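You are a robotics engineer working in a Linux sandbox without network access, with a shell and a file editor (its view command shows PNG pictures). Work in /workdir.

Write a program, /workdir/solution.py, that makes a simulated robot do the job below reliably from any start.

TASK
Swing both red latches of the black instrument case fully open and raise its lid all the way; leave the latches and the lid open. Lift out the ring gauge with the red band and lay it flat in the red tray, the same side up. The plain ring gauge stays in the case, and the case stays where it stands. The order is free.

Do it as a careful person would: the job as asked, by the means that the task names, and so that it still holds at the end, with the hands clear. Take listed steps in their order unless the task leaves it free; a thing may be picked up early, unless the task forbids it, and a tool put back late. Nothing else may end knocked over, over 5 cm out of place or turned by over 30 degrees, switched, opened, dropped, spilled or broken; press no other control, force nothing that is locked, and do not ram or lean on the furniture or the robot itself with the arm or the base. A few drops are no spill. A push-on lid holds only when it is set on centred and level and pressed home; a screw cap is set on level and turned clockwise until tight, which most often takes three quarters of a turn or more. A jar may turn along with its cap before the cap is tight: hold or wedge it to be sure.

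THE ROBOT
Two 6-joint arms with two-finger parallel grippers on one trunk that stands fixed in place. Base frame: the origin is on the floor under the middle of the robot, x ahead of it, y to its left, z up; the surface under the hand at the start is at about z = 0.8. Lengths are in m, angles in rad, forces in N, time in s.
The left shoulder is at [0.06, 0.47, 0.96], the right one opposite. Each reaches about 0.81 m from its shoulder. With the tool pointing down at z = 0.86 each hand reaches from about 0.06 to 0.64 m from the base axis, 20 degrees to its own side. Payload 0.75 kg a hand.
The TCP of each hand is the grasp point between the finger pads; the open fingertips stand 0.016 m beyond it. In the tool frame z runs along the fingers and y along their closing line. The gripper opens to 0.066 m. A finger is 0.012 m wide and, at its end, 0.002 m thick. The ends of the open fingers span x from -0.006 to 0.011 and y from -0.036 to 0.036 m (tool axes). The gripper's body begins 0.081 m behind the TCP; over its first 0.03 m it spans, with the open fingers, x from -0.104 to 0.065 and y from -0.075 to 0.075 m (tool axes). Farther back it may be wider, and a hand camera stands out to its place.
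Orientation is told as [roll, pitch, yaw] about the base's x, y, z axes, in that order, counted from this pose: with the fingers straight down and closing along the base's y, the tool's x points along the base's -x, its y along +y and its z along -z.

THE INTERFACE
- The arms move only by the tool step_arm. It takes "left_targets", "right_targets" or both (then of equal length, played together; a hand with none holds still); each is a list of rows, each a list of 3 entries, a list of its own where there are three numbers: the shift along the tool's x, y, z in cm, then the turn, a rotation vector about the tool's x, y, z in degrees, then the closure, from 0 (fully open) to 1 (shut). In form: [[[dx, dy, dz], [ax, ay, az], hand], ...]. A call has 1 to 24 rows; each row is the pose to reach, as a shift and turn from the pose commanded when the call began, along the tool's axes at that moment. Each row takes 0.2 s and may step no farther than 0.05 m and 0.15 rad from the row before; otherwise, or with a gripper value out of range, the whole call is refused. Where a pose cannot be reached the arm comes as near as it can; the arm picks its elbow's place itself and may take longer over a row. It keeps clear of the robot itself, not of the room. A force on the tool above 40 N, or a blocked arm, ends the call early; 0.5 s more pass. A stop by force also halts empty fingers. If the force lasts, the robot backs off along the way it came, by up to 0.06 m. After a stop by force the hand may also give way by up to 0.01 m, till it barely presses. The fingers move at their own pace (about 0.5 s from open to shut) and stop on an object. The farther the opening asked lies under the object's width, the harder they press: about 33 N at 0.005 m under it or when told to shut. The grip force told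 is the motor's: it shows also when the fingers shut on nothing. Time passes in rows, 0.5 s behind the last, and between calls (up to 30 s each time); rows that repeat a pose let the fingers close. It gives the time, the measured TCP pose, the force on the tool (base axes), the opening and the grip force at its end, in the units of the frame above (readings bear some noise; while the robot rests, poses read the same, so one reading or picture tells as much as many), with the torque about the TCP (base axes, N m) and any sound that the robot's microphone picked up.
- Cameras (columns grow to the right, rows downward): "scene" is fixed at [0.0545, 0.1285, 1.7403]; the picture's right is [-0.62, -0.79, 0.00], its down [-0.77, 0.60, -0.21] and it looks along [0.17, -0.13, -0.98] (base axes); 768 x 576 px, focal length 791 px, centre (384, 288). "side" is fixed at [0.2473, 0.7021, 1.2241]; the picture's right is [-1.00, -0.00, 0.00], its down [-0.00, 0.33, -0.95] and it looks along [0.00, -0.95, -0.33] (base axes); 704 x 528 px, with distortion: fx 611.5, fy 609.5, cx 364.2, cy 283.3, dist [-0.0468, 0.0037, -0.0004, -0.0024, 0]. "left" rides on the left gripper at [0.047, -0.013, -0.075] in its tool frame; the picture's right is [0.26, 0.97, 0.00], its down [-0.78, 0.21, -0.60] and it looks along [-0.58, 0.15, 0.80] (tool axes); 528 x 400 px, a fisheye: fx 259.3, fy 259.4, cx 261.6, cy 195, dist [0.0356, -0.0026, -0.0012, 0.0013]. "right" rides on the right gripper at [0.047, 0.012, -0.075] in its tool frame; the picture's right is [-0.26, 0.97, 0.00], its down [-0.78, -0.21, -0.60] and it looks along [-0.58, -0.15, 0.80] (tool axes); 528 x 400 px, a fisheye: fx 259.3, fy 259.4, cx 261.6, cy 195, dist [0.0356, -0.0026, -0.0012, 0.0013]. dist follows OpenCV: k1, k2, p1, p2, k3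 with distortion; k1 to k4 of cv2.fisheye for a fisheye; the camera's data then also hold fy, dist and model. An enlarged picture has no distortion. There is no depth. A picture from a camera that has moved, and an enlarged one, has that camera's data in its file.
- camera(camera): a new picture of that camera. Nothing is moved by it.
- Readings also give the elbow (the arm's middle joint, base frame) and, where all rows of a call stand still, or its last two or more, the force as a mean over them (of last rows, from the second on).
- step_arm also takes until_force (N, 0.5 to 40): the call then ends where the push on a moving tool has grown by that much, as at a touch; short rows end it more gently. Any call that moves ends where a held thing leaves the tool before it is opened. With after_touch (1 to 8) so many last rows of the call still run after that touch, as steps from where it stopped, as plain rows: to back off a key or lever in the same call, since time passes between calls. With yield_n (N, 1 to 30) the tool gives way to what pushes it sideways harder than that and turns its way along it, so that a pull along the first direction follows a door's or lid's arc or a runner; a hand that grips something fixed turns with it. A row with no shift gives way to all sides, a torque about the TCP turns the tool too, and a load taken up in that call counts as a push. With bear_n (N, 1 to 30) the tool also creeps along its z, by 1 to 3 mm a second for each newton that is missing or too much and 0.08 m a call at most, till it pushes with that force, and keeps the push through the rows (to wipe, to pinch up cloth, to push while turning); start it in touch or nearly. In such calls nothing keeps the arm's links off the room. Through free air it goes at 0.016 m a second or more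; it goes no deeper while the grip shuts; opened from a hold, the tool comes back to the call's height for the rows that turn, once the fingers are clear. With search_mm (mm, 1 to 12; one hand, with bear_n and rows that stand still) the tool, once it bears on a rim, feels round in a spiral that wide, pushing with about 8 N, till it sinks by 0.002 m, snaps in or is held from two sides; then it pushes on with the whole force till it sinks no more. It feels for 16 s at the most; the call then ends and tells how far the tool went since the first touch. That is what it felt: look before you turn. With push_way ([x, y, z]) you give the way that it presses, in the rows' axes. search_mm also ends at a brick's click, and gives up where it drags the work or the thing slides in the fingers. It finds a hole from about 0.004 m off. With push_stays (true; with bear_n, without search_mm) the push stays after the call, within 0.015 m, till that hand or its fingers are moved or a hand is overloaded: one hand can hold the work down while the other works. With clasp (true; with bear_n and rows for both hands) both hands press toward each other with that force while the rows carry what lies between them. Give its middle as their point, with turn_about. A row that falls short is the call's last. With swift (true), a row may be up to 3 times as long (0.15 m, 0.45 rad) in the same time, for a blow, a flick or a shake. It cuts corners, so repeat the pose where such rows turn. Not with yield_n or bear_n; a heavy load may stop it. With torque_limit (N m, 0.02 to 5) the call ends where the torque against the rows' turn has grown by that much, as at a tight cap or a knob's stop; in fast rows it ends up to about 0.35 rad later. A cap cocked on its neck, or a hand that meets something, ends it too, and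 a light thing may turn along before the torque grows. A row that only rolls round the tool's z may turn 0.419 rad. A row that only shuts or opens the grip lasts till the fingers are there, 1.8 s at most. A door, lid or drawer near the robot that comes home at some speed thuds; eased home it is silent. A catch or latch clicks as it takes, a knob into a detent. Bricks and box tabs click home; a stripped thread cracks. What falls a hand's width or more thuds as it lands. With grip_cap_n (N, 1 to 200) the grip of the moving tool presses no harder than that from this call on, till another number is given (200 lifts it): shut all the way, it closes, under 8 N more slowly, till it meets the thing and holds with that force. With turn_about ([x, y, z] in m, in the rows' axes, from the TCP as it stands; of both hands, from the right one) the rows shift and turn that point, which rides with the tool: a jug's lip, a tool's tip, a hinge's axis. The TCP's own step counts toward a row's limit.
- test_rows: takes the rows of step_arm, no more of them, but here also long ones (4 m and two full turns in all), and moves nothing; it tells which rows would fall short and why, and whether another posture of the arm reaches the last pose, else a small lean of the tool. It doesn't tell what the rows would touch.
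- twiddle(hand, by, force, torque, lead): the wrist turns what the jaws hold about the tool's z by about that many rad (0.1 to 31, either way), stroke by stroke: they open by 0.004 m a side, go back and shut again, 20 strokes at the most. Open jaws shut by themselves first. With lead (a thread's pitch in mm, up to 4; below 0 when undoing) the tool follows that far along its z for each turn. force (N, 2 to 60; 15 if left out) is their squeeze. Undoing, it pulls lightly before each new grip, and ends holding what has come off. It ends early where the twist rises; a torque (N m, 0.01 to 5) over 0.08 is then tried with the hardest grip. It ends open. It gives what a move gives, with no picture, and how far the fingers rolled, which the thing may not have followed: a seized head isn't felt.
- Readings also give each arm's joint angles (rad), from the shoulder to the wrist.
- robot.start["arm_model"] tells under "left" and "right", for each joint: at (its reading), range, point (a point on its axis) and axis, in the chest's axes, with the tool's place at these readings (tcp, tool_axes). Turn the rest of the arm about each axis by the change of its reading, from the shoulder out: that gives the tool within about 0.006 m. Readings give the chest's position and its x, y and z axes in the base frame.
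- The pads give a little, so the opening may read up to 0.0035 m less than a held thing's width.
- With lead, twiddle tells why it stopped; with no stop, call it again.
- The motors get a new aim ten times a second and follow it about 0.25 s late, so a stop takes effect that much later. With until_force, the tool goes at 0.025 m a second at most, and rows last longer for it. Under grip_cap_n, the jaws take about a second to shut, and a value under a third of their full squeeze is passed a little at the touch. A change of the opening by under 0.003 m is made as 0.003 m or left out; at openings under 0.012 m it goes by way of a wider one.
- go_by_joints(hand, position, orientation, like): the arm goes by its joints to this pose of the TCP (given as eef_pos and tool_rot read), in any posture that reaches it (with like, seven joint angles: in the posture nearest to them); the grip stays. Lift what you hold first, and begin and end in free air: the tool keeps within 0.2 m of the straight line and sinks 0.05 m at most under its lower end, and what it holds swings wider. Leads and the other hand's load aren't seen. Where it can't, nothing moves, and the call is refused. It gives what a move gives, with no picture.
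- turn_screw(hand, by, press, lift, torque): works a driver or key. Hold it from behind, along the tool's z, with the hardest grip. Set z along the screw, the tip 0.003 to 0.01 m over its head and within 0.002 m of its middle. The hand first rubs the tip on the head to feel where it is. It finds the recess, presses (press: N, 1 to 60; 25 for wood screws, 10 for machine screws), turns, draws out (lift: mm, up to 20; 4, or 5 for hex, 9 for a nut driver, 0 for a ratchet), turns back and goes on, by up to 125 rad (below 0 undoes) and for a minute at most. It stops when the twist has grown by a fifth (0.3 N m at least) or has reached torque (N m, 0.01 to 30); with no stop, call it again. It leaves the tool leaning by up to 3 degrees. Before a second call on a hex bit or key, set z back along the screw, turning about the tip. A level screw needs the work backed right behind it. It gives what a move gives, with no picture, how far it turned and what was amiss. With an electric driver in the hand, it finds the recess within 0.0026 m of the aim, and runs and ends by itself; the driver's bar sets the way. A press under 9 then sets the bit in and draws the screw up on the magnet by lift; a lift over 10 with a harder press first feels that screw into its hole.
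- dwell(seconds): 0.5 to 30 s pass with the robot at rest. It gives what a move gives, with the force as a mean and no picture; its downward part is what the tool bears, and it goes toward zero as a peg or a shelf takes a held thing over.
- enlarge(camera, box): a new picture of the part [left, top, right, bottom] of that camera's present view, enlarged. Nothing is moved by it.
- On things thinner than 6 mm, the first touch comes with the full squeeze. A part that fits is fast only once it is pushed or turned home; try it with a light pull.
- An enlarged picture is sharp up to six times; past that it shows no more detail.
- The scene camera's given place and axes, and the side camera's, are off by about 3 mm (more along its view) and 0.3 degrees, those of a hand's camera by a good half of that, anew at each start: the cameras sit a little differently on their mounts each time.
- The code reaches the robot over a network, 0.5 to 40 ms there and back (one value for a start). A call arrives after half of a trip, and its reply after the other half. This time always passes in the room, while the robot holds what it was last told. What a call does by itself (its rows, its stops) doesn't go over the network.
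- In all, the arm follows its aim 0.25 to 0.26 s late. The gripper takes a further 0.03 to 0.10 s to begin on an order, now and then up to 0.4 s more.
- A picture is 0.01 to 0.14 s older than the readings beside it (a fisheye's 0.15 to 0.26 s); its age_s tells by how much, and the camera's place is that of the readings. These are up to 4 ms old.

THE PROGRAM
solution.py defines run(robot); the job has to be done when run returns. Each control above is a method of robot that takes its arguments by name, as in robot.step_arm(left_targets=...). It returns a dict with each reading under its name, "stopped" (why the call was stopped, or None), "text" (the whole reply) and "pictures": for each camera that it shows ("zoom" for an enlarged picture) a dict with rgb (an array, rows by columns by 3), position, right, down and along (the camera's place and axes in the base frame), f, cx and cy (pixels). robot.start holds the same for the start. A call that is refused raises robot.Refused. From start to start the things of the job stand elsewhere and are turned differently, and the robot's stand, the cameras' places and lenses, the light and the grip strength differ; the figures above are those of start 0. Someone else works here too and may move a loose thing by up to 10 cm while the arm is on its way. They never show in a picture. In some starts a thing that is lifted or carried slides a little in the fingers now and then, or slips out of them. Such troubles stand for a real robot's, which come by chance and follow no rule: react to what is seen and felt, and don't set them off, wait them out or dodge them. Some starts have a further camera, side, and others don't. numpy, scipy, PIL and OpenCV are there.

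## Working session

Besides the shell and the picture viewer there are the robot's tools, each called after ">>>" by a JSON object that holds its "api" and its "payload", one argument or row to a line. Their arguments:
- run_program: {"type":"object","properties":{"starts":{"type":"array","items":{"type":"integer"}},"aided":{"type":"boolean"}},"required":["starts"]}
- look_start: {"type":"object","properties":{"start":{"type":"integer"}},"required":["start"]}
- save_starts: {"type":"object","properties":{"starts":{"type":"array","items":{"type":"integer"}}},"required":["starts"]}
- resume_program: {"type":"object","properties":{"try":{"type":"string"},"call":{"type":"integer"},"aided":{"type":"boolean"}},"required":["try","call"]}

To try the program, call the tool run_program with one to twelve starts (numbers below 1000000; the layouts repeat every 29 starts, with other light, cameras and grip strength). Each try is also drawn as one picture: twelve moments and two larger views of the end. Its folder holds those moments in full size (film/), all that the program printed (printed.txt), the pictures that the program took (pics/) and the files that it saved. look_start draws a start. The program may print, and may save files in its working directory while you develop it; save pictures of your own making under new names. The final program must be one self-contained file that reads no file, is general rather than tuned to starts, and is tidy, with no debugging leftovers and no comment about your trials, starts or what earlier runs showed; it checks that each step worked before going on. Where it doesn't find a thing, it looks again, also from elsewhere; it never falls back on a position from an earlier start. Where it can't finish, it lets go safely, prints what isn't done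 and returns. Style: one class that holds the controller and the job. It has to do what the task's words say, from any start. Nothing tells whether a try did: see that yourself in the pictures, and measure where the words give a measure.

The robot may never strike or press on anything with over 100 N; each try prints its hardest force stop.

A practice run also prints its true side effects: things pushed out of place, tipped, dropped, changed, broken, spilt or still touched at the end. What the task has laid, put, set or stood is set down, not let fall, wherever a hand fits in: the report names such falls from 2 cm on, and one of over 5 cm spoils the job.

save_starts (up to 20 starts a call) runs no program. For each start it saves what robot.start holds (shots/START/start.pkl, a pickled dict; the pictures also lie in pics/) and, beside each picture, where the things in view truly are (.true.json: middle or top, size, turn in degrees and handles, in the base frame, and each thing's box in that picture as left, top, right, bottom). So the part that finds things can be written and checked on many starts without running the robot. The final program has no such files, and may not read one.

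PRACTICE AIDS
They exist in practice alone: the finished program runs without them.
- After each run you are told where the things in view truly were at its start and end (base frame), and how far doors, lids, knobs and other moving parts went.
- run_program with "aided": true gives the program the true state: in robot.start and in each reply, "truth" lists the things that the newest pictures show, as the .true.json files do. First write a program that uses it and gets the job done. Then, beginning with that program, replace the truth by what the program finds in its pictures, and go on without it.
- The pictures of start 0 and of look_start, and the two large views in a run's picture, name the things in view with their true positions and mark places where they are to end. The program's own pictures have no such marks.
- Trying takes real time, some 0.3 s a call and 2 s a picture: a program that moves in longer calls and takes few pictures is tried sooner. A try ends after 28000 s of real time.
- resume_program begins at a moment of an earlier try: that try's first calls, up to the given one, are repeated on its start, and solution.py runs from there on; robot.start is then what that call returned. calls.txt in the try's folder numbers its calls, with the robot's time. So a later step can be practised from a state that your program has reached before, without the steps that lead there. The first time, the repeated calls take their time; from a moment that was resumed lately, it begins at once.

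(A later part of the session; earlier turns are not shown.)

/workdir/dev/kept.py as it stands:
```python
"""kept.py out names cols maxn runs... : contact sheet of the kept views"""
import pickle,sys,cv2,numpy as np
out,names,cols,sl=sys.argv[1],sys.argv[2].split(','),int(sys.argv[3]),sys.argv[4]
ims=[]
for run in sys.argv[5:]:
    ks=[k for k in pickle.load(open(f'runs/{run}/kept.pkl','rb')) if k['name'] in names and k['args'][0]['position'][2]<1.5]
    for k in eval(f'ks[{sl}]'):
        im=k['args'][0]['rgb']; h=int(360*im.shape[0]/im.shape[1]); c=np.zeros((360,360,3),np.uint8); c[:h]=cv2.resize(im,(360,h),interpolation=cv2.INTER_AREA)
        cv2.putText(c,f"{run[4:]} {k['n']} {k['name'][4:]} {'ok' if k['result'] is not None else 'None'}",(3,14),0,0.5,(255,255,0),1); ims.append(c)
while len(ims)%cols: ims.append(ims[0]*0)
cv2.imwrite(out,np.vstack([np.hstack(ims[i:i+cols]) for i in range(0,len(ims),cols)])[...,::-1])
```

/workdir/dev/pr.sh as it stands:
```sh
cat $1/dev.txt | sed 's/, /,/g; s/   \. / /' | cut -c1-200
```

>>> {"api": "run_program", "payload": {
  "starts": [3,4,8,11,14,19,20,27],
  "aided": true
}}

```text
start 3: the program ran to its end; ended at 206 s after 148 calls; force stops 0; side effects: none; picture: runs/022_start3/film.png
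truly, at the start (base frame, m): left case latch middle [0.341, 0.057, 0.836], turned to 0.0 degrees (shut 0.0, open 80.0); right case latch middle [0.341, -0.127, 0.836], turned to 0.0 degrees (shut 0.0, open 80.0); instrument case lid middle [0.44, -0.035, 0.85], turned to -0.0 degrees (shut 0.0, open 100.0); red-banded ring gauge middle [0.44, -0.085, 0.814], turned -88.0 degrees; scrap tray middle [0.458, -0.276, 0.812], turned 87.0 degrees; instrument case middle [0.433, -0.035, 0.818], turned -90.0 degrees; projector lamp switch middle [0.535, -0.2, 0.86], turned to -0.0 degrees (shut 0.0, open 70.0); projector focus dial middle [0.535, -0.28, 0.86], turned to -0.0 degrees (shut 0.0, open 200.0)
truly, at the end (base frame, m): left case latch middle [0.328, 0.051, 0.817], turned to 80.0 degrees (shut 0.0, open 80.0); right case latch middle [0.332, -0.133, 0.817], turned to 80.0 degrees (shut 0.0, open 80.0); instrument case lid middle [0.561, -0.036, 0.923], turned to 99.5 degrees (shut 0.0, open 100.0); red-banded ring gauge middle [0.458, -0.276, 0.813], turned -106.0 degrees; scrap tray middle [0.458, -0.276, 0.812], turned 87.0 degrees; plain impact blank middle [0.4, 0.405, 0.809], turned -86.0 degrees; notched impact bar middle [0.4, 0.495, 0.809], turned -89.0 degrees; plain impact blank middle [0.44, 0.405, 0.809], turned -87.0 degrees; steel specimen tray middle [0.44, 0.45, 0.808], turned -90.0 degrees; notched impact bar middle [0.44, 0.495, 0.809], turned -92.0 degrees; plain impact blank middle [0.48, 0.405, 0.809], turned -88.0 degrees; notched impact bar middle [0.48, 0.495, 0.809], turned -94.0 degrees; test order middle [0.46, -0.5, 0.8], its own corners [[0.348, -0.437, 0.801], [0.363, -0.585, 0.8], [0.572, -0.563, 0.8], [0.557, -0.415, 0.8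]], 100% lying open; projector focus dial middle [0.535, -0.28, 0.86], turned to -0.0 degrees (shut 0.0, open 200.0); cooling bath power switch middle [0.555, 0.56, 0.865], turned to -0.0 degrees (shut 0.0, open 70.0)
truly, parts that move: left case latch turns from 0 (shut) to 80 (open) degrees: 0 at the start, 0 to 80 on the way, 80 at the end; right case latch turns from 0 (shut) to 80 (open) degrees: 0 at the start, 0 to 80 on the way, 80 at the end; instrument case lid turns from 0 (shut) to 100 (open) degrees: -0 at the start, -0 to 99.5 on the way, 99.5 at the end; projector lamp switch turns from 0 (shut) to 70 (open) degrees: -0 at the start, -0 to -0 on the way, -0 at the end; projector focus dial turns from 0 (shut) to 200 (open) degrees: -0 at the start, -0 to -0 on the way, -0 at the end; cooling bath power switch turns from 0 (shut) to 70 (open) degrees: -0 at the start, -0 to -0 on the way, -0 at the end; middle window bench drawer slides from 0 (shut) to 380 (open) mm: 0 at the start, 0 to 0 on the way, 0 at the end; notching clamp jaw slides from 0 (shut) to 13 (open) mm: 0 at the start, 0 to 0 on the way, 0 at the end
The job is done.

start 4: the program ran to its end; ended at 144 s after 115 calls; force stops 0; side effects: extenso case lid was not taken as far as it goes; picture: runs/022_start4/film.png
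truly, at the start (base frame, m): left case latch middle [0.341, 0.261, 0.836], turned to 0.0 degrees (shut 0.0, open 80.0); right case latch middle [0.341, 0.077, 0.836], turned to 0.0 degrees (shut 0.0, open 80.0); instrument case lid middle [0.44, 0.169, 0.85], turned to -0.0 degrees (shut 0.0, open 100.0); scrap tray middle [0.423, -0.182, 0.812], turned 168.0 degrees; instrument case middle [0.433, 0.169, 0.818], turned -90.0 degrees; plain impact blank middle [0.4, 0.405, 0.809], turned -86.0 degrees; plain impact blank middle [0.44, 0.405, 0.809], turned -87.0 degrees; plain impact blank middle [0.48, 0.405, 0.809], turned -88.0 degrees; steel specimen tray middle [0.44, 0.45, 0.808], turned -90.0 degrees; notching machine clamp lever middle [0.69, 0.285, 1.023], turned to 0.0 degrees (shut 0.0, open 70.0); test order middle [0.46, -0.5, 0.8], its own corners [[0.348, -0.437, 0.801], [0.363, -0.585, 0.8], [0.572, -0.563, 0.8], [0.557, -0.415, 0.8]], 100% lying open; notched impact bar middle [0.4, 0.495, 0.809], turned -89.0 degrees; notched impact bar middle [0.44, 0.495, 0.809], turned -92.0 degrees; notching clamp jaw middle [0.699, 0.23, 0.978], slid to 0.0 (shut 0.0, open 0.013); projector focus dial middle [0.535, -0.28, 0.86], turned to -0.0 degrees (shut 0.0, open 200.0); notching ram middle [0.743, 0.23, 1.163], slid to 0.0 (shut 0.0, open 0.12)
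truly, at the end (base frame, m): left case latch middle [0.329, 0.258, 0.817], turned to 80.0 degrees (shut 0.0, open 80.0); right case latch middle [0.331, 0.074, 0.817], turned to 80.0 degrees (shut 0.0, open 80.0); instrument case lid middle [0.441, 0.167, 0.85], turned to -0.0 degrees (shut 0.0, open 100.0); red-banded ring gauge middle [0.442, 0.117, 0.814], turned -87.0 degrees; scrap tray middle [0.423, -0.182, 0.812], turned 168.0 degrees; plain impact blank middle [0.4, 0.405, 0.809], turned -86.0 degrees; notched impact bar middle [0.4, 0.495, 0.809], turned -89.0 degrees; plain impact blank middle [0.44, 0.405, 0.809], turned -87.0 degrees; steel specimen tray middle [0.44, 0.45, 0.808], turned -90.0 degrees; notched impact bar middle [0.44, 0.495, 0.809], turned -92.0 degrees; test order middle [0.46, -0.5, 0.8], its own corners [[0.348, -0.437, 0.801], [0.363, -0.585, 0.8], [0.572, -0.563, 0.8], [0.557, -0.415, 0.8]], 100% lying open; plain impact blank middle [0.48, 0.405, 0.809], turned -88.0 degrees; notched impact bar middle [0.48, 0.495, 0.809], turned -94.0 degrees; projector focus dial middle [0.535, -0.28, 0.86], turned to -0.0 degrees (shut 0.0, open 200.0); thread ring gauge middle [0.441, 0.217, 0.814], turned -87.0 degrees; instrument case middle [0.435, 0.167, 0.818], turned -89.0 degrees
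truly, parts that move: left case latch turns from 0 (shut) to 80 (open) degrees: 0 at the start, 0 to 80 on the way, 80 at the end; right case latch turns from 0 (shut) to 80 (open) degrees: 0 at the start, 0 to 80 on the way, 80 at the end; instrument case lid turns from 0 (shut) to 100 (open) degrees: -0 at the start, -0 to -0 on the way, -0 at the end; notching machine clamp lever turns from 0 (shut) to 70 (open) degrees: 0 at the start, 0 to 0 on the way, 0 at the end; notching clamp jaw slides from 0 (shut) to 13 (open) mm: 0 at the start, 0 to 0 on the way, 0 at the end; projector focus dial turns from 0 (shut) to 200 (open) degrees: -0 at the start, -0 to -0 on the way, -0 at the end; notching ram slides from 0 (shut) to 120 (open) mm: 0 at the start, 0 to 0 on the way, 0 at the end; projector stage wheel turns from -360 (shut) to 360 (open) degrees: 0 at the start, 0 to 0 on the way, 0 at the end
Stopped: the lid could not be lifted
Not done: the lid, the ring gauge

start 8: the program ran to its end; ended at 188 s after 131 calls; force stops 0; side effects: none; picture: runs/022_start8/film.png
truly, at the start (base frame, m): left case latch middle [0.391, 0.307, 0.836], turned to 0.0 degrees (shut 0.0, open 80.0); right case latch middle [0.391, 0.123, 0.836], turned to 0.0 degrees (shut 0.0, open 80.0); instrument case lid middle [0.49, 0.215, 0.85], turned to -0.0 degrees (shut 0.0, open 100.0); red-banded ring gauge middle [0.49, 0.165, 0.814], turned -88.0 degrees; scrap tray middle [0.456, -0.002, 0.812], turned -71.0 degrees; plain impact blank middle [0.45, 0.405, 0.809], turned -86.0 degrees; plain impact blank middle [0.49, 0.405, 0.809], turned -87.0 degrees; notched impact bar middle [0.45, 0.495, 0.809], turned -89.0 degrees; steel specimen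 tray middle [0.49, 0.45, 0.808], turned -90.0 degrees; plain impact blank middle [0.53, 0.405, 0.809], turned -88.0 degrees; notched impact bar middle [0.49, 0.495, 0.809], turned -92.0 degrees; instrument case middle [0.483, 0.215, 0.818], turned -90.0 degrees; notched impact bar middle [0.53, 0.495, 0.809], turned -94.0 degrees; test order middle [0.51, -0.5, 0.8], its own corners [[0.398, -0.437, 0.801], [0.413, -0.585, 0.8], [0.622, -0.563, 0.8], [0.607, -0.415, 0.8]], 100% lying open; cooling bath power switch middle [0.605, 0.56, 0.865], turned to -0.0 degrees (shut 0.0, open 70.0); notching machine clamp lever middle [0.74, 0.285, 1.023], turned to 0.0 degrees (shut 0.0, open 70.0)
truly, at the end (base frame, m): left case latch middle [0.381, 0.31, 0.817], turned to 80.0 degrees (shut 0.0, open 80.0); right case latch middle [0.379, 0.126, 0.817], turned to 80.0 degrees (shut 0.0, open 80.0); instrument case lid middle [0.612, 0.216, 0.923], turned to 100.0 degrees (shut 0.0, open 100.0); red-banded ring gauge middle [0.455, -0.002, 0.813], turned -102.0 degrees; scrap tray middle [0.455, -0.001, 0.812], turned -71.0 degrees; plain impact blank middle [0.45, 0.405, 0.809], turned -86.0 degrees; notched impact bar middle [0.45, 0.495, 0.809], turned -89.0 degrees; plain impact blank middle [0.49, 0.405, 0.809], turned -87.0 degrees; steel specimen tray middle [0.49, 0.45, 0.808], turned -90.0 degrees; notched impact bar middle [0.49, 0.495, 0.809], turned -92.0 degrees; test order middle [0.51, -0.5, 0.8], its own corners [[0.398, -0.437, 0.801], [0.413, -0.585, 0.8], [0.622, -0.563, 0.8], [0.607, -0.415, 0.8]], 100% lying open; thread ring gauge middle [0.492, 0.267, 0.814], turned -88.0 degrees; plain impact blank middle [0.53, 0.405, 0.809], turned -88.0 degrees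; notched impact bar middle [0.53, 0.495, 0.809], turned -94.0 degrees
truly, parts that move: left case latch turns from 0 (shut) to 80 (open) degrees: 0 at the start, 0 to 80 on the way, 80 at the end; right case latch turns from 0 (shut) to 80 (open) degrees: 0 at the start, 0 to 80 on the way, 80 at the end; instrument case lid turns from 0 (shut) to 100 (open) degrees: -0 at the start, -0 to 100 on the way, 100 at the end; cooling bath power switch turns from 0 (shut) to 70 (open) degrees: -0 at the start, -0 to -0 on the way, -0 at the end; notching machine clamp lever turns from 0 (shut) to 70 (open) degrees: 0 at the start, 0 to 0 on the way, 0 at the end; projector lamp switch turns from 0 (shut) to 70 (open) degrees: -0 at the start, -0 to -0 on the way, -0 at the end; projector focus dial turns from 0 (shut) to 200 (open) degrees: -0 at the start, -0 to -0 on the way, -0 at the end; middle window bench drawer slides from 0 (shut) to 380 (open) mm: 0 at the start, 0 to 0 on the way, 0 at the end
The job is done.

start 11: the program ran to its end; ended at 218 s after 146 calls; force stops 0; side effects: none; picture: runs/022_start11/film.png
truly, at the start (base frame, m): left case latch middle [0.449, 0.112, 0.836], turned to 0.0 degrees (shut 0.0, open 80.0); right case latch middle [0.449, -0.072, 0.836], turned to 0.0 degrees (shut 0.0, open 80.0); instrument case lid middle [0.548, 0.02, 0.85], turned to -0.0 degrees (shut 0.0, open 100.0); scrap tray middle [0.446, -0.217, 0.812], turned 72.0 degrees; thread ring gauge middle [0.548, 0.07, 0.814], turned -88.0 degrees; instrument case middle [0.541, 0.02, 0.818], turned -90.0 degrees; projector lamp switch middle [0.585, -0.2, 0.86], turned to -0.0 degrees (shut 0.0, open 70.0); projector focus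 dial middle [0.585, -0.28, 0.86], turned to -0.0 degrees (shut 0.0, open 200.0)
truly, at the end (base frame, m): left case latch middle [0.425, 0.076, 0.817], turned to 80.0 degrees (shut 0.0, open 80.0); right case latch middle [0.455, -0.105, 0.817], turned to 80.0 degrees (shut 0.0, open 80.0); instrument case lid middle [0.669, 0.024, 0.923], turned to 100.0 degrees (shut 0.0, open 100.0); red-banded ring gauge middle [0.437, -0.239, 0.813], turned -88.0 degrees; scrap tray middle [0.437, -0.237, 0.812], turned 73.0 degrees; plain impact blank middle [0.45, 0.405, 0.809], turned -86.0 degrees; notched impact bar middle [0.45, 0.495, 0.809], turned -89.0 degrees; plain impact blank middle [0.49, 0.405, 0.809], turned -87.0 degrees; steel specimen tray middle [0.49, 0.45, 0.808], turned -90.0 degrees; notched impact bar middle [0.49, 0.495, 0.809], turned -92.0 degrees; test order middle [0.51, -0.5, 0.8], its own corners [[0.398, -0.437, 0.801], [0.413, -0.585, 0.8], [0.622, -0.563, 0.8], [0.607, -0.415, 0.8]], 100% lying open; plain impact blank middle [0.53, 0.405, 0.809], turned -88.0 degrees; notched impact bar middle [0.53, 0.495, 0.809], turned -94.0 degrees
truly, parts that move: left case latch turns from 0 (shut) to 80 (open) degrees: 0 at the start, 0 to 80 on the way, 80 at the end; right case latch turns from 0 (shut) to 80 (open) degrees: 0 at the start, 0 to 80 on the way, 80 at the end; instrument case lid turns from 0 (shut) to 100 (open) degrees: -0 at the start, -0 to 100 on the way, 100 at the end; projector lamp switch turns from 0 (shut) to 70 (open) degrees: -0 at the start, -0 to -0 on the way, -0 at the end; projector focus dial turns from 0 (shut) to 200 (open) degrees: -0 at the start, -0 to -0 on the way, -0 at the end; projector stage slides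 from -10 (shut) to 10 (open) mm: 0 at the start, 0 to 0 on the way, 0 at the end; right window bench top drawer slides from 0 (shut) to 380 (open) mm: 0 at the start, 0 to 0 on the way, 0 at the end; notching machine wheel turns from 0 (shut) to 720 (open) degrees: 0 at the start, 0 to 0 on the way, 0 at the end
The job is done.

start 14: the program ran to its end; ended at 299 s after 237 calls; force stops 2, the hardest at 40 N; side effects: extenso case was pushed out of place; picture: runs/022_start14/film.png
truly, at the start (base frame, m): left case latch middle [0.391, 0.302, 0.836], turned to 0.0 degrees (shut 0.0, open 80.0); right case latch middle [0.391, 0.118, 0.836], turned to 0.0 degrees (shut 0.0, open 80.0); instrument case lid middle [0.49, 0.21, 0.85], turned to -0.0 degrees (shut 0.0, open 100.0); red-banded ring gauge middle [0.49, 0.16, 0.814], turned -88.0 degrees; scrap tray middle [0.499, -0.161, 0.812], turned -94.0 degrees; instrument case middle [0.483, 0.21, 0.818], turned -90.0 degrees; test order middle [0.51, -0.45, 0.8], its own corners [[0.398, -0.387, 0.801], [0.413, -0.535, 0.8], [0.622, -0.513, 0.8], [0.607, -0.365, 0.8]], 100% lying open; plain impact blank middle [0.45, 0.455, 0.809], turned -86.0 degrees; plain impact blank middle [0.49, 0.455, 0.809], turned -87.0 degrees
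truly, at the end (base frame, m): left case latch middle [0.364, 0.374, 0.817], turned to 80.0 degrees (shut 0.0, open 80.0); right case latch middle [0.369, 0.19, 0.817], turned to 80.0 degrees (shut 0.0, open 80.0); instrument case lid middle [0.598, 0.288, 0.923], turned to 100.0 degrees (shut 0.0, open 100.0); red-banded ring gauge middle [0.501, 0.135, 0.809], turned -95.0 degrees; scrap tray middle [0.499, -0.161, 0.812], turned -94.0 degrees; plain impact blank middle [0.444, 0.481, 0.809], turned -89.0 degrees; thread ring gauge middle [0.477, 0.334, 0.814], turned -87.0 degrees; plain impact blank middle [0.484, 0.479, 0.809], turned -90.0 degrees; notched impact bar middle [0.449, 0.571, 0.809], turned -92.0 degrees; instrument case middle [0.472, 0.285, 0.818], turned -89.0 degrees; steel specimen tray middle [0.487, 0.524, 0.808], turned -93.0 degrees; test order middle [0.51, -0.45, 0.8], its own corners [[0.398, -0.387, 0.801], [0.413, -0.535, 0.8], [0.622, -0.513, 0.8], [0.607, -0.365, 0.8]], 100% lying open; notched impact bar middle [0.489, 0.569, 0.809], turned -95.0 degrees; plain impact blank middle [0.524, 0.477, 0.809], turned -91.0 degrees
truly, parts that move: left case latch turns from 0 (shut) to 80 (open) degrees: 0 at the start, 0 to 80 on the way, 80 at the end; right case latch turns from 0 (shut) to 80 (open) degrees: 0 at the start, 0 to 80 on the way, 80 at the end; instrument case lid turns from 0 (shut) to 100 (open) degrees: -0 at the start, -0 to 100 on the way, 100 at the end; projector lamp switch turns from 0 (shut) to 70 (open) degrees: -0 at the start, -0 to -0 on the way, -0 at the end; projector focus dial turns from 0 (shut) to 200 (open) degrees: -0 at the start, -0 to -0 on the way, -0 at the end; middle window bench drawer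 slides from 0 (shut) to 380 (open) mm: 0 at the start, 0 to 0 on the way, 0 at the end; notching machine wheel turns from 0 (shut) to 720 (open) degrees: 0 at the start, 0 to 0 on the way, 0 at the end; cooling bath power switch turns from 0 (shut) to 70 (open) degrees: -0 at the start, -0 to -0 on the way, -0 at the end
Stopped: the ring gauge could not be laid in the tray
Not done: the ring gauge

start 19: the program ran to its end; ended at 203 s after 139 calls; force stops 0; side effects: none; picture: runs/022_start19/film.png
truly, at the start (base frame, m): left case latch middle [0.385, 0.112, 0.836], turned to 0.0 degrees (shut 0.0, open 80.0); right case latch middle [0.385, -0.072, 0.836], turned to 0.0 degrees (shut 0.0, open 80.0); instrument case lid middle [0.484, 0.02, 0.85], turned to -0.0 degrees (shut 0.0, open 100.0); red-banded ring gauge middle [0.484, -0.03, 0.814], turned -88.0 degrees; scrap tray middle [0.46, -0.285, 0.812], turned 132.0 degrees; projector lamp switch middle [0.535, -0.2, 0.86], turned to -0.0 degrees (shut 0.0, open 70.0); projector focus dial middle [0.535, -0.28, 0.86], turned to -0.0 degrees (shut 0.0, open 200.0); instrument case middle [0.477, 0.02, 0.818], turned -90.0 degrees; plain impact blank middle [0.4, 0.405, 0.809], turned -86.0 degrees
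truly, at the end (base frame, m): left case latch middle [0.375, 0.116, 0.817], turned to 80.0 degrees (shut 0.0, open 80.0); right case latch middle [0.372, -0.068, 0.817], turned to 80.0 degrees (shut 0.0, open 80.0); instrument case lid middle [0.605, 0.02, 0.923], turned to 100.0 degrees (shut 0.0, open 100.0); red-banded ring gauge middle [0.465, -0.285, 0.813], turned -112.0 degrees; scrap tray middle [0.458, -0.285, 0.812], turned 131.0 degrees; plain impact blank middle [0.4, 0.405, 0.809], turned -86.0 degrees; notched impact bar middle [0.4, 0.495, 0.809], turned -89.0 degrees; plain impact blank middle [0.44, 0.405, 0.809], turned -87.0 degrees; steel specimen tray middle [0.44, 0.45, 0.808], turned -90.0 degrees; notched impact bar middle [0.44, 0.495, 0.809], turned -92.0 degrees; plain impact blank middle [0.48, 0.405, 0.809], turned -88.0 degrees; test order middle [0.46, -0.5, 0.8], its own corners [[0.348, -0.437, 0.801], [0.363, -0.585, 0.8], [0.572, -0.563, 0.8], [0.557, -0.415, 0.8]], 100% lying open; notched impact bar middle [0.48, 0.495, 0.809], turned -94.0 degrees; projector focus dial middle [0.535, -0.28, 0.86], turned to -0.0 degrees (shut 0.0, open 200.0); cooling bath power switch middle [0.555, 0.56, 0.865], turned to -0.0 degrees (shut 0.0, open 70.0)
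truly, parts that move: left case latch turns from 0 (shut) to 80 (open) degrees: 0 at the start, 0 to 80 on the way, 80 at the end; right case latch turns from 0 (shut) to 80 (open) degrees: 0 at the start, 0 to 80 on the way, 80 at the end; instrument case lid turns from 0 (shut) to 100 (open) degrees: -0 at the start, -0 to 100 on the way, 100 at the end; projector lamp switch turns from 0 (shut) to 70 (open) degrees: -0 at the start, -0 to -0 on the way, -0 at the end; projector focus dial turns from 0 (shut) to 200 (open) degrees: -0 at the start, -0 to -0 on the way, -0 at the end; cooling bath power switch turns from 0 (shut) to 70 (open) degrees: -0 at the start, -0 to -0 on the way, -0 at the end; projector stage slides from -10 (shut) to 10 (open) mm: 0 at the start, 0 to 0 on the way, 0 at the end; middle window bench drawer slides from 0 (shut) to 380 (open) mm: 0 at the start, 0 to 0 on the way, 0 at the end
The job is done.

start 20: the program ran to its end; ended at 94 s after 97 calls; force stops 0; side effects: extenso case lid was not taken as far as it goes; picture: runs/022_start20/film.png
truly, at the start (base frame, m): left case latch middle [0.341, 0.042, 0.836], turned to 0.0 degrees (shut 0.0, open 80.0); right case latch middle [0.341, -0.142, 0.836], turned to 0.0 degrees (shut 0.0, open 80.0); instrument case lid middle [0.44, -0.05, 0.85], turned to -0.0 degrees (shut 0.0, open 100.0); scrap tray middle [0.365, -0.261, 0.812], turned -92.0 degrees; projector lamp switch middle [0.535, -0.2, 0.86], turned to -0.0 degrees (shut 0.0, open 70.0); instrument case middle [0.433, -0.05, 0.818], turned -90.0 degrees; projector focus dial middle [0.535, -0.28, 0.86], turned to -0.0 degrees (shut 0.0, open 200.0)
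truly, at the end (base frame, m): left case latch middle [0.327, 0.035, 0.817], turned to 80.0 degrees (shut 0.0, open 80.0); right case latch middle [0.345, -0.149, 0.836], turned to 0.0 degrees (shut 0.0, open 80.0); instrument case lid middle [0.441, -0.054, 0.85], turned to -0.0 degrees (shut 0.0, open 100.0); scrap tray middle [0.365, -0.259, 0.812], turned -92.0 degrees; plain impact blank middle [0.4, 0.405, 0.809], turned -86.0 degrees; notched impact bar middle [0.4, 0.495, 0.809], turned -89.0 degrees; plain impact blank middle [0.44, 0.405, 0.809], turned -87.0 degrees; steel specimen tray middle [0.44, 0.45, 0.808], turned -90.0 degrees; notched impact bar middle [0.44, 0.495, 0.809], turned -92.0 degrees; plain impact blank middle [0.48, 0.405, 0.809], turned -88.0 degrees; test order middle [0.46, -0.5, 0.8], its own corners [[0.348, -0.437, 0.801], [0.363, -0.585, 0.8], [0.572, -0.563, 0.8], [0.557, -0.415, 0.8]], 100% lying open; notched impact bar middle [0.48, 0.495, 0.809], turned -94.0 degrees; projector focus dial middle [0.535, -0.28, 0.86], turned to -0.0 degrees (shut 0.0, open 200.0); cooling bath power switch middle [0.555, 0.56, 0.865], turned to -0.0 degrees (shut 0.0, open 70.0)
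truly, parts that move: left case latch turns from 0 (shut) to 80 (open) degrees: 0 at the start, 0 to 80 on the way, 80 at the end; right case latch turns from 0 (shut) to 80 (open) degrees: 0 at the start, 0 to 0 on the way, 0 at the end; instrument case lid turns from 0 (shut) to 100 (open) degrees: -0 at the start, -0 to -0 on the way, -0 at the end; projector lamp switch turns from 0 (shut) to 70 (open) degrees: -0 at the start, -0 to -0 on the way, -0 at the end; projector focus dial turns from 0 (shut) to 200 (open) degrees: -0 at the start, -0 to -0 on the way, -0 at the end; cooling bath power switch turns from 0 (shut) to 70 (open) degrees: -0 at the start, -0 to -0 on the way, -0 at the end; middle window bench drawer slides from 0 (shut) to 380 (open) mm: 0 at the start, 0 to 0 on the way, 0 at the end; notching machine clamp lever turns from 0 (shut) to 70 (open) degrees: 0 at the start, 0 to 0 on the way, 0 at the end
Stopped: the right latch does not open
Not done: the right latch, the lid, the ring gauge

start 27: the program ran to its end; ended at 196 s after 137 calls; force stops 0; side effects: none; picture: runs/022_start27/film.png
truly, at the start (base frame, m): left case latch middle [0.391, 0.001, 0.836], turned to 0.0 degrees (shut 0.0, open 80.0); right case latch middle [0.391, -0.183, 0.836], turned to 0.0 degrees (shut 0.0, open 80.0); instrument case lid middle [0.49, -0.091, 0.85], turned to -0.0 degrees (shut 0.0, open 100.0); scrap tray middle [0.503, -0.334, 0.812], turned 135.0 degrees; projector lamp switch middle [0.585, -0.25, 0.86], turned to -0.0 degrees (shut 0.0, open 70.0); projector focus dial middle [0.585, -0.33, 0.86], turned to -0.0 degrees (shut 0.0, open 200.0); thread ring gauge middle [0.49, -0.041, 0.814], turned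 -88.0 degrees; instrument case middle [0.483, -0.091, 0.818], turned -90.0 degrees
truly, at the end (base frame, m): left case latch middle [0.375, 0.012, 0.817], turned to 80.0 degrees (shut 0.0, open 80.0); right case latch middle [0.359, -0.171, 0.817], turned to 80.0 degrees (shut 0.0, open 80.0); instrument case lid middle [0.598, -0.099, 0.923], turned to 100.0 degrees (shut 0.0, open 100.0); red-banded ring gauge middle [0.501, -0.335, 0.813], turned -117.0 degrees; scrap tray middle [0.503, -0.334, 0.812], turned 135.0 degrees; test order middle [0.51, -0.55, 0.8], its own corners [[0.398, -0.487, 0.801], [0.413, -0.635, 0.8], [0.622, -0.613, 0.8], [0.607, -0.465, 0.8]], 100% lying open
truly, parts that move: left case latch turns from 0 (shut) to 80 (open) degrees: 0 at the start, 0 to 80 on the way, 80 at the end; right case latch turns from 0 (shut) to 80 (open) degrees: 0 at the start, 0 to 80 on the way, 80 at the end; instrument case lid turns from 0 (shut) to 100 (open) degrees: -0 at the start, -0 to 100 on the way, 100 at the end; projector lamp switch turns from 0 (shut) to 70 (open) degrees: -0 at the start, -0 to -0 on the way, -0 at the end; projector focus dial turns from 0 (shut) to 200 (open) degrees: -0 at the start, -0 to -0 on the way, -0 at the end; middle window bench drawer slides from 0 (shut) to 380 (open) mm: 0 at the start, 0 to 0 on the way, 0 at the end; notching machine clamp lever turns from 0 (shut) to 70 (open) degrees: 0 at the start, 0 to 0 on the way, 0 at the end; notching clamp jaw slides from 0 (shut) to 13 (open) mm: 0 at the start, 0 to 0 on the way, 0 at the end
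The job is done.
```

```bash
cd /workdir; sh dev/pr.sh runs/022_start4 | sed 's/ring\[.*//' | awk '$1>=62 && $1<=100' | cut -c1-170; echo; sh dev/pr.sh runs/022_start20 | sed 's/ring\[.*//' | awk '$1>=36 && $1<=66' | cut -c1-170
```

```text
62 joints left [0.3,-0.75,0.0,2.06,-0.02,1.68,-0.07] [0.311,-0.733,0.0,2.077,-0.03,1.672,-0.054] None
63  l 15 [329,256,895] e [0.9,-1.5,3.8] w 0.0657 L80(1,-3,0) R80(3,-3,0) lid-0.0 
64  l 2 [331,254,898] e [-0.7,1.4,0.7] w 0.0657 L80(1,-3,0) R80(3,-3,0) lid-0.0 
66 fit_latch left -> ([353.5,252.7,818.1],[0.027,81.359,0.163])  | L80(1,-3,0) R80(3,-3,0) lid-0.0 
66 sight_latch left left -> True ([346.1,255.3,818.6],[-0.3,-0.4,0.5,2.3,-1.1,0.6],80.767) | L80(1,-3,0) R80(3,-3,0) lid-0.0 
67  l 9 [316,255,891] e [2.3,0.3,2.5] w 0.0657 L80(1,-3,0) R80(3,-3,0) lid-0.0 
68  l 2 [319,254,894] e [-0.6,1.3,-0.5] w 0.0657 L80(1,-3,0) R80(3,-3,0) lid-0.0 
70 fit_latch left -> ([346.8,255.7,818.5],[0.014,79.835,-0.262])  | L80(1,-3,0) R80(3,-3,0) lid-0.0 
70 sight_latch left left -> True ([346.9,255.3,818.5],[-0.3,-0.3,0.4,2.3,-1.1,0.6],79.834) | L80(1,-3,0) R80(3,-3,0) lid-0.0 
71  l 4 [329,257,864] e [0.7,-1.3,1.5] w 0.0498 L80(1,-3,0) R80(3,-3,0) lid-0.0 
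72  l 2 [330,255,864] e [-0.2,0.2,1.2] w 0.0498 L80(1,-3,0) R80(3,-3,0) lid-0.0 
74 fit_latch left -> ([338.8,254.7,823.1],[-3.899,74.577,-0.182])  | L80(1,-3,0) R80(3,-3,0) lid-0.0 
74 sight_latch left left -> True ([339.8,256.1,821.5],[-0.7,-0.0,0.3,2.3,-1.3,-0.6],74.363) | L80(1,-3,0) R80(3,-3,0) lid-0.0 
75  l 3 [330,257,855] e [0.4,-0.3,-0.7] w 0.0498 L80(1,-3,0) R80(3,-3,0) lid-0.0 
76  l 2 [330,257,855] e [0.5,-0.7,-0.4] w 0.0 L80(1,-3,0) R80(3,-3,0) lid-0.0 
76 pinch_keeper left -> False  | L80(1,-3,0) R80(3,-3,0) lid-0.0 
77  l 2 [330,257,854] e [1.0,-1.2,0.4] w 0.0659 L80(1,-3,0) R80(3,-3,0) lid-0.0 
78  l 7 [280,257,864] e [0.7,0.0,0.8] w 0.0659 L80(1,-3,0) R80(3,-3,0) lid-0.0 
78 lift_lid left -> False  | L80(1,-3,0) R80(3,-3,0) lid-0.0 
79  l 8 [241,257,970] e [-0.1,0.3,-0.2] w 0.0659 L80(1,-3,0) R80(3,-3,0) lid-0.0 
80  l 10 [219,419,1102] e [0.7,0.6,-1.7] w 0.0659 L80(1,-3,0) R80(3,-3,0) lid-0.0 
81 find_case -> None ([346.7,164.8,819.0],0.372) | L80(1,-3,0) R80(3,-3,0) lid-0.0 
82  l 15 [328,256,901] e [-1.0,0.4,-1.4] w 0.0659 L80(1,-3,0) R80(3,-3,0) lid-0.0 
83  l 2 [327,255,900] e [-0.1,1.7,-0.8] w 0.0659 L80(1,-3,0) R80(3,-3,0) lid-0.0 
85 fit_latch left -> ([348.2,255.7,816.8],[-0.114,81.016,-1.57])  | L80(1,-3,0) R80(3,-3,0) lid-0.0 
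85 sight_latch left left -> True ([348.5,256.5,817.2],[-0.8,-0.1,0.3,2.3,-1.2,-0.4],81.040) | L80(1,-3,0) R80(3,-3,0) lid-0.0 
86  l 9 [321,257,892] e [0.3,-0.1,0.7] w 0.0659 L80(1,-3,0) R80(3,-3,0) lid-0.0 
88 fit_latch left -> ([348.7,257.6,817.0],[0.469,79.926,-0.427])  | L80(1,-3,0) R80(3,-3,0) lid-0.0 
88 sight_latch left left -> True ([349.0,257.2,817.4],[-0.8,-0.1,0.3,2.2,-1.2,-0.3],80.014) | L80(1,-3,0) R80(3,-3,0) lid-0.0 
89  l 4 [332,259,864] e [-0.2,-1.3,0.7] w 0.05 L80(1,-3,0) R80(3,-3,0) lid-0.0 
90  l 2 [332,257,864] e [-0.1,0.0,0.5] w 0.05 L80(1,-3,0) R80(3,-3,0) lid-0.0 
92 fit_latch left -> ([340.6,257.0,822.4],[-3.161,74.727,-0.443])  | L80(1,-3,0) R80(3,-3,0) lid-0.0 
92 sight_latch left left -> True ([341.3,257.9,821.7],[-1.0,0.0,0.2,2.2,-1.3,-0.9],74.650) | L80(1,-3,0) R80(3,-3,0) lid-0.0 
93  l 3 [333,258,855] e [-0.4,0.1,-0.3] w 0.05 L80(1,-3,0) R80(3,-3,0) lid-0.0 
94  l 2 [333,258,855] e [-0.3,-0.2,-0.0] w 0.0 L80(1,-3,0) R80(3,-3,0) lid-0.0 
94 pinch_keeper left -> False  | L80(1,-3,0) R80(3,-3,0) lid-0.0 
95  l 2 [333,259,855] e [-0.4,-0.9,0.3] w 0.0655 L80(1,-3,0) R80(3,-3,0) lid-0.0 
96  l 7 [282,259,864] e [0.2,-0.4,1.3] w 0.0655 L80(1,-3,0) R80(3,-3,0) lid-0.0 
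96 lift_lid left -> False  | L80(1,-3,0) R80(3,-3,0) lid-0.0 
97  l 8 [242,259,971] e [0.4,0.1,-0.6] w 0.0655 L80(1,-3,0) R80(3,-3,0) lid-0.0 
98  l 10 [220,419,1102] e [0.3,0.9,-2.1] w 0.0655 L80(1,-3,0) R80(3,-3,0) lid-0.0 
99 find_case -> None ([346.7,164.9,819.0],0.364) | L80(1,-3,0) R80(3,-3,0) lid-0.0 
100  l 15 [327,257,900] e [-0.3,-0.7,-0.3] w 0.0655 L80(1,-3,0) R80(3,-3,0) lid-0.0 

37 fit_latch right -> ([335.6,-146.7,823.4],[1.684,-4.601,-2.082])  | L80(-1,-7,0) R0(3,-6,0) lid-0.0 
37 sight_latch right right -> True ([342.3,-150.9,819.5],[-0.6,0.6,-0.7,-1.2,1.0,-2.9],0.000) | L80(-1,-7,0) R0(3,-6,0) lid-0.0 
38  r 6 [302,-191,838] e [2.1,2.2,4.7] w 0.066 L80(-1,-7,0) R0(3,-6,0) lid-0.0 
39  r 2 [303,-191,840] e [1.3,1.7,2.7] w 0.066 L80(-1,-7,0) R0(3,-6,0) lid-0.0 
41 fit_latch right -> None  | L80(-1,-7,0) R0(3,-6,0) lid-0.0 
41 sight_latch right right -> False ([342.3,-150.9,819.5],[-0.6,0.6,-0.7,-1.2,1.0,-2.9],0.000) | L80(-1,-7,0) R0(3,-6,0) lid-0.0 
41 pry_latch right -> None  | L80(-1,-7,0) R0(3,-6,0) lid-0.0 
42  r 5 [305,-200,884] e [1.1,1.9,3.6] w 0.066 L80(-1,-7,0) R0(3,-6,0) lid-0.0 
44 fit_latch right -> ([341.8,-150.9,819.7],[-0.615,-2.148,-0.412])  | L80(-1,-7,0) R0(3,-6,0) lid-0.0 
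44 sight_latch right right -> True ([343.2,-150.5,819.6],[-0.9,0.9,-0.9,-1.2,0.6,-3.8],0.000) | L80(-1,-7,0) R0(3,-6,0) lid-0.0 
45  r 6 [304,-190,842] e [1.9,1.7,2.0] w 0.066 L80(-1,-7,0) R0(3,-6,0) lid-0.0 
46  r 2 [304,-189,843] e [1.1,0.7,1.9] w 0.066 L80(-1,-7,0) R0(3,-6,0) lid-0.0 
48 fit_latch right -> None  | L80(-1,-7,0) R0(3,-6,0) lid-0.0 
48 sight_latch right right -> False ([343.2,-150.5,819.6],[-0.9,0.9,-0.9,-1.2,0.6,-3.8],0.000) | L80(-1,-7,0) R0(3,-6,0) lid-0.0 
48 pry_latch right -> None  | L80(-1,-7,0) R0(3,-6,0) lid-0.0 
49  r 5 [307,-198,885] e [0.1,0.2,2.7] w 0.066 L80(-1,-7,0) R0(3,-6,0) lid-0.0 
51 fit_latch right -> ([343.5,-150.6,819.1],[-0.852,-1.708,-0.213])  | L80(-1,-7,0) R0(3,-6,0) lid-0.0 
51 sight_latch right right -> True ([344.5,-150.2,819.2],[-1.1,1.2,-1.0,-1.0,0.2,-4.4],0.000) | L80(-1,-7,0) R0(3,-6,0) lid-0.0 
52  r 7 [307,-188,840] e [0.3,0.1,-0.3] w 0.066 L80(-1,-7,0) R0(3,-6,0) lid-0.0 
54 fit_latch right -> None  | L80(-1,-7,0) R0(3,-6,0) lid-0.0 
54 sight_latch right right -> False ([344.5,-150.2,819.2],[-1.1,1.2,-1.0,-1.0,0.2,-4.4],0.000) | L80(-1,-7,0) R0(3,-6,0) lid-0.0 
54 pry_latch right -> None  | L80(-1,-7,0) R0(3,-6,0) lid-0.0 
55  r 5 [309,-197,885] e [0.2,0.2,2.2] w 0.066 L80(-1,-7,0) R0(3,-6,0) lid-0.0 
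57 fit_latch right -> ([344.6,-150.1,819.5],[-539.6,-1308.8,-24.0])  | L80(-1,-7,0) R0(3,-6,0) lid-0.0 
57 sight_latch right right -> True ([345.3,-149.9,819.4],[-1.2,1.4,-1.0,-0.9,-0.0,-4.9],0.000) | L80(-1,-7,0) R0(3,-6,0) lid-0.0 
58  r 6 [307,-187,842] e [1.1,-1.1,0.4] w 0.066 L80(-1,-7,0) R0(3,-6,0) lid-0.0 
59  r 2 [307,-187,842] e [0.7,-0.6,0.6] w 0.066 L80(-1,-7,0) R0(3,-6,0) lid-0.0 
61 fit_latch right -> None  | L80(-1,-7,0) R0(3,-6,0) lid-0.0 
61 sight_latch right right -> False ([345.3,-149.9,819.4],[-1.2,1.4,-1.0,-0.9,-0.0,-4.9],0.000) | L80(-1,-7,0) R0(3,-6,0) lid-0.0 
61 pry_latch right -> None  | L80(-1,-7,0) R0(3,-6,0) lid-0.0 
62  r 5 [310,-197,886] e [0.1,-0.1,1.4] w 0.066 L80(-1,-7,0) R0(3,-6,0) lid-0.0 
64 fit_latch right -> ([345.4,-150.0,819.5],[-204.3,-1025.4,19.9])  | L80(-1,-7,0) R0(3,-6,0) lid-0.0 
64 sight_latch right right -> True ([345.9,-149.9,819.4],[-1.3,1.5,-1.1,-0.9,-0.1,-5.1],0.000) | L80(-1,-7,0) R0(3,-6,0) lid-0.0 
65  r 6 [308,-190,844] e [0.3,1.6,0.1] w 0.066 L80(-1,-7,0) R0(3,-6,0) lid-0.0 
66  r 2 [309,-188,844] e [-0.3,-0.1,0.1] w 0.066 L80(-1,-7,0) R0(3,-6,0) lid-0.0 
```

```bash
cd /workdir && sh dev/pr.sh runs/022_start14 | awk '/choose_grasp/{f=1} f' | head -60 | sed 's/lid100.0//' | cut -c1-190
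```

```text
112 choose_grasp -> (left,30,0)  | L80(6,6,0) R80(1,6,0)  ring[0.492,0.163,0.814]t0
113  l 7 [477,177,864] e [-1.4,-0.4,-0.6] w 0.0661 L80(6,6,0) R80(1,6,0)  ring[0.492,0.163,0.814]t0
114  l 2 [474,176,863] e [0.7,0.1,0.5] w 0.0661 L80(6,6,0) R80(1,6,0)  ring[0.492,0.163,0.814]t0
116 fit_ring -> ([494.3,162.9,814.2],[-19.0,9.9,999.8]) (1.000,160,(-0.100,-0.500,0.200,-0.600,-1.100)) | L80(6,6,0) R80(1,6,0)  ring[0.492,0.163,0.814]t0
117  l 5 [475,175,838] e [-0.6,1.7,-0.2] w 0.0661 L80(6,6,0) R80(1,6,0)  ring[0.492,0.163,0.814]t0
118  l 2 [475,178,834] e [0.2,-1.8,3.2] w 0.0661 L80(6,6,0) R80(1,6,0)  ring[0.492,0.163,0.814]t0
119  l 2 [473,178,834] e [2.0,-0.9,3.0] w 0.0661 L80(6,6,0) R80(1,6,0)  ring[0.492,0.163,0.814]t0
120  l 2 [475,177,837] e [0.1,0.1,0.9] w 0.0661 L80(6,6,0) R80(1,6,0)  ring[0.492,0.163,0.814]t0
121  l 8 [493,163,827] e [-0.4,0.7,-1.9] w 0.0661 L80(6,6,0) R80(1,6,0)  ring[0.492,0.163,0.814]t0
122  l 2 [494,164,827] e [-1.2,0.2,-1.6] w 0.0589 L80(6,6,0) R80(1,6,0)  ring[0.492,0.164,0.814]t0
122 take_ring left -> True  | L80(6,6,0) R80(1,6,0)  ring[0.492,0.164,0.814]t0
123  l 8 [494,164,862] e [-1.1,-0.3,6.7] w 0.0589 L80(6,6,0) R80(1,6,0)  ring[0.492,0.164,0.849]t1
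124  l 2 [495,163,870] e [-2.0,0.5,-1.3] w 0.0589 L80(6,6,0) R80(1,6,0)  ring[0.493,0.163,0.857]t0
125  l 10 [494,70,869] e [-0.3,-0.8,-0.7] w 0.0589 L80(6,6,0) R80(1,6,0)  ring[0.493,0.069,0.856]t0
126  l 9 [481,-8,868] e [-1.0,0.2,0.2] w 0.0589 L80(6,6,0) R80(1,6,0)  ring[0.479,-0.008,0.854]t0
127 fit_tray -> [0.766,-0.358,91.218] (0.400,0.380)[[0.499,-0.161,0.812],-94.0] | L80(6,6,0) R80(1,6,0)  ring[0.479,-0.008,0.854]t0
128  l 9 [550,31,867] e [1.7,2.1,1.5] w 0.0589 L80(6,6,0) R80(1,6,0)  ring[0.548,0.031,0.853]t0
129 fit_tray -> [0.471,-0.142,-3.176] (0.680,0.510)[[0.499,-0.161,0.812],-94.0] | L80(6,6,0) R80(1,6,0)  ring[0.548,0.031,0.853]t0
130  l 10 [465,-4,864] e [-1.7,-0.1,4.1] w 0.0589 L80(6,6,0) R80(1,6,0)  ring[0.463,-0.005,0.851]t0
131 fit_tray -> [0.572,-0.186,101.488] (0.460,0.390)[[0.499,-0.161,0.812],-94.0] | L80(6,6,0) R80(1,6,0)  ring[0.463,-0.005,0.851]t0
132  l 7 [518,-7,867] e [0.2,1.6,1.2] w 0.0589 L80(6,6,0) R80(1,6,0)  ring[0.516,-0.007,0.853]t0
133 fit_tray -> [0.736,-0.356,160.818] (0.330,0.380)[[0.499,-0.161,0.812],-94.0] | L80(6,6,0) R80(1,6,0)  ring[0.516,-0.007,0.854]t0
134  l 6 [549,20,867] e [1.2,0.9,1.4] w 0.0589 L80(6,6,0) R80(1,6,0)  ring[0.546,0.02,0.853]t0
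135 fit_tray -> [0.484,-0.158,85.117] (0.660,0.530)[[0.499,-0.161,0.812],-94.0] | L80(6,6,0) R80(1,6,0)  ring[0.546,0.02,0.853]t0
136  l 14 [540,39,842] e [-46.2,125.2,26.7] w 0.0593 L80(6,7,0) R80(0,7,0)  ring[0.538,0.039,0.828]t2
136 STOPPED stopped in row 3 (left hand): the force on the tool passed its limit at 40 N (the readings are from after the stop); the commanded pose is now the measured one
137  l 13 [501,145,850] e [-6.8,18.4,-30.8] w 0.0593 L80(-17,92,0) R80(-28,92,0)  ring[0.5,0.145,0.837]t4
137 set_down left -> False  | L80(-17,92,0) R80(-28,92,0)  ring[0.5,0.145,0.837]t4
137 deliver_ring left -> None  | L80(-17,92,0) R80(-28,92,0)  ring[0.5,0.145,0.837]t4
138  l 2 [501,147,850] e [-6.8,16.4,-30.8] w 0.0593 L80(-17,93,0) R80(-28,94,0)  ring[0.5,0.146,0.837]t4
139  l 2 [500,146,850] e [-5.7,17.8,-30.8] w 0.0657 L80(-17,94,0) R80(-27,94,0)  ring[0.499,0.147,0.809]t0
140  l 7 [496,159,884] e [-2.0,4.6,-14.4] w 0.0661 L80(-19,101,0) R80(-31,101,0)  ring[0.499,0.147,0.809]t0
141  l 8 [454,162,984] e [-0.5,1.7,-13.9] w 0.0661 L80(-19,101,0) R80(-31,101,0)  ring[0.499,0.147,0.809]t0
142  l 14 [212,422,1106] e [8.1,-2.2,-6.1] w 0.0661 L80(-19,101,0) R80(-31,101,0)  ring[0.499,0.147,0.809]t0
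143 fit_tray -> [0.5,-0.16,86.785] (0.990,1.010)[[0.499,-0.161,0.812],-94.0] | L80(-19,101,0) R80(-31,101,0)  ring[0.499,0.147,0.809]t0
143 shows_disc -> False 0.0 | L80(-19,101,0) R80(-31,101,0)  ring[0.499,0.147,0.809]t0
144  r 19 [474,-178,936] e [0.4,0.1,-0.5] w 0.0657 L80(-19,101,0) R80(-31,101,0)  ring[0.499,0.147,0.809]t0
146 shows_disc -> False 0.0 | L80(-19,101,0) R80(-31,101,0)  ring[0.499,0.147,0.809]t0
147  r 5 [438,-180,968] e [-3.8,2.2,2.3] w 0.0657 L80(-19,101,0) R80(-31,101,0)  ring[0.499,0.147,0.809]t0
148  r 13 [217,-420,1104] e [2.9,-0.2,-3.8] w 0.0657 L80(-19,101,0) R80(-31,101,0)  ring[0.499,0.147,0.809]t0
149  l 19 [479,160,949] e [-0.9,1.9,-13.5] w 0.0661 L80(-19,101,0) R80(-31,101,0)  ring[0.499,0.147,0.809]t0
150  l 2 [479,160,940] e [-1.5,2.2,-4.8] w 0.0661 L80(-19,101,0) R80(-31,101,0)  ring[0.499,0.147,0.809]t0
152 fit_ring -> ([502.2,146.6,808.7],[-20.5,-9.1,999.7]) (1.000,120,(2.200,-0.100,-5.300,0.500,-1.200)) | L80(-19,101,0) R80(-31,101,0)  ring[0.499,0.147,0.809]t0
152 choose_grasp -> (left,30,0)  | L80(-19,101,0) R80(-31,101,0)  ring[0.499,0.147,0.809]t0
153  l 6 [485,156,867] e [-2.5,4.4,-7.2] w 0.0661 L80(-19,101,0) R80(-31,101,0)  ring[0.499,0.147,0.809]t0
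154  l 2 [483,159,860] e [-0.3,1.4,0.3] w 0.0661 L80(-19,101,0) R80(-31,101,0)  ring[0.499,0.147,0.809]t0
156 fit_ring -> ([502.2,146.1,808.9],[-23.3,8.8,999.7]) (1.000,120,(4.300,-2.000,-5.100,-0.500,-1.300)) | L80(-19,101,0) R80(-31,101,0)  ring[0.499,0.147,0.809]t0
157  l 5 [491,155,855] e [-7.9,5.1,-22.3] w 0.0661 L80(-18,95,0) R80(-26,95,0)  ring[0.499,0.147,0.809]t0
158  l 2 [491,155,854] e [-8.0,5.1,-22.0] w 0.0661 L80(-18,95,0) R80(-25,95,0)  ring[0.499,0.147,0.809]t0
159  l 2 [491,155,854] e [-7.9,4.9,-21.8] w 0.0661 L80(-18,95,0) R80(-25,95,0)  ring[0.499,0.147,0.809]t0
160  l 2 [491,155,854] e [-7.7,4.8,-21.9] w 0.0661 L80(-18,95,0) R80(-25,95,0)  ring[0.499,0.147,0.809]t0
161  l 8 [510,141,855] e [-9.3,6.6,-34.9] w 0.0657 L80(-14,73,0) R80(-9,73,0)  ring[0.501,0.135,0.809]t0
161 STOPPED stopped in row 7 (left hand): the force on the tool passed its limit at 40 N (the readings are from after the stop); the commanded pose is now the measured one
161 take_ring left -> False  | L80(-14,73,0) R80(-9,73,0)  ring[0.501,0.135,0.809]t0
162  l 2 [510,141,855] e [-0.1,-0.1,-0.0] w 0.0661 L80(-14,73,0) R80(-9,73,0)  ring[0.501,0.135,0.809]t0
163  l 2 [510,141,855] e [-0.2,0.0,-0.0] w 0.0661 L80(-14,73,0) R80(-9,73,0)  ring[0.501,0.135,0.809]t0
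164  l 8 [507,141,915] e [2.6,-0.1,-9.6] w 0.0661 L80(-14,73,0) R80(-9,73,0)  ring[0.501,0.135,0.809]t0
165  l 5 [473,166,947] e [4.5,-0.9,-12.0] w 0.0661 L80(-14,73,0) R80(-9,73,0)  ring[0.501,0.135,0.809]t0
166  l 2 [476,166,930] e [0.8,-0.7,5.9] w 0.0661 L80(-14,73,0) R80(-9,73,0)  ring[0.501,0.135,0.809]t0
168 fit_ring -> None (0.000,0,(-17.600,40.000,40.000,-5.400,40.000)) | L80(-14,73,0) R80(-9,73,0)  ring[0.501,0.135,0.809]t0
```

```bash
cd /workdir && python3 dev/kept.py /tmp/a.png fit_latch 4 4:12 022_start4 && python3 dev/kept.py /tmp/b.png fit_latch 4 3:7 022_start20 && python3 -c "
import cv2,numpy as np
cv2.imwrite('/tmp/v.png',np.vstack([cv2.imread('/tmp/a.png'),cv2.imread('/tmp/b.png')]))"
```

```text
(no output)
```

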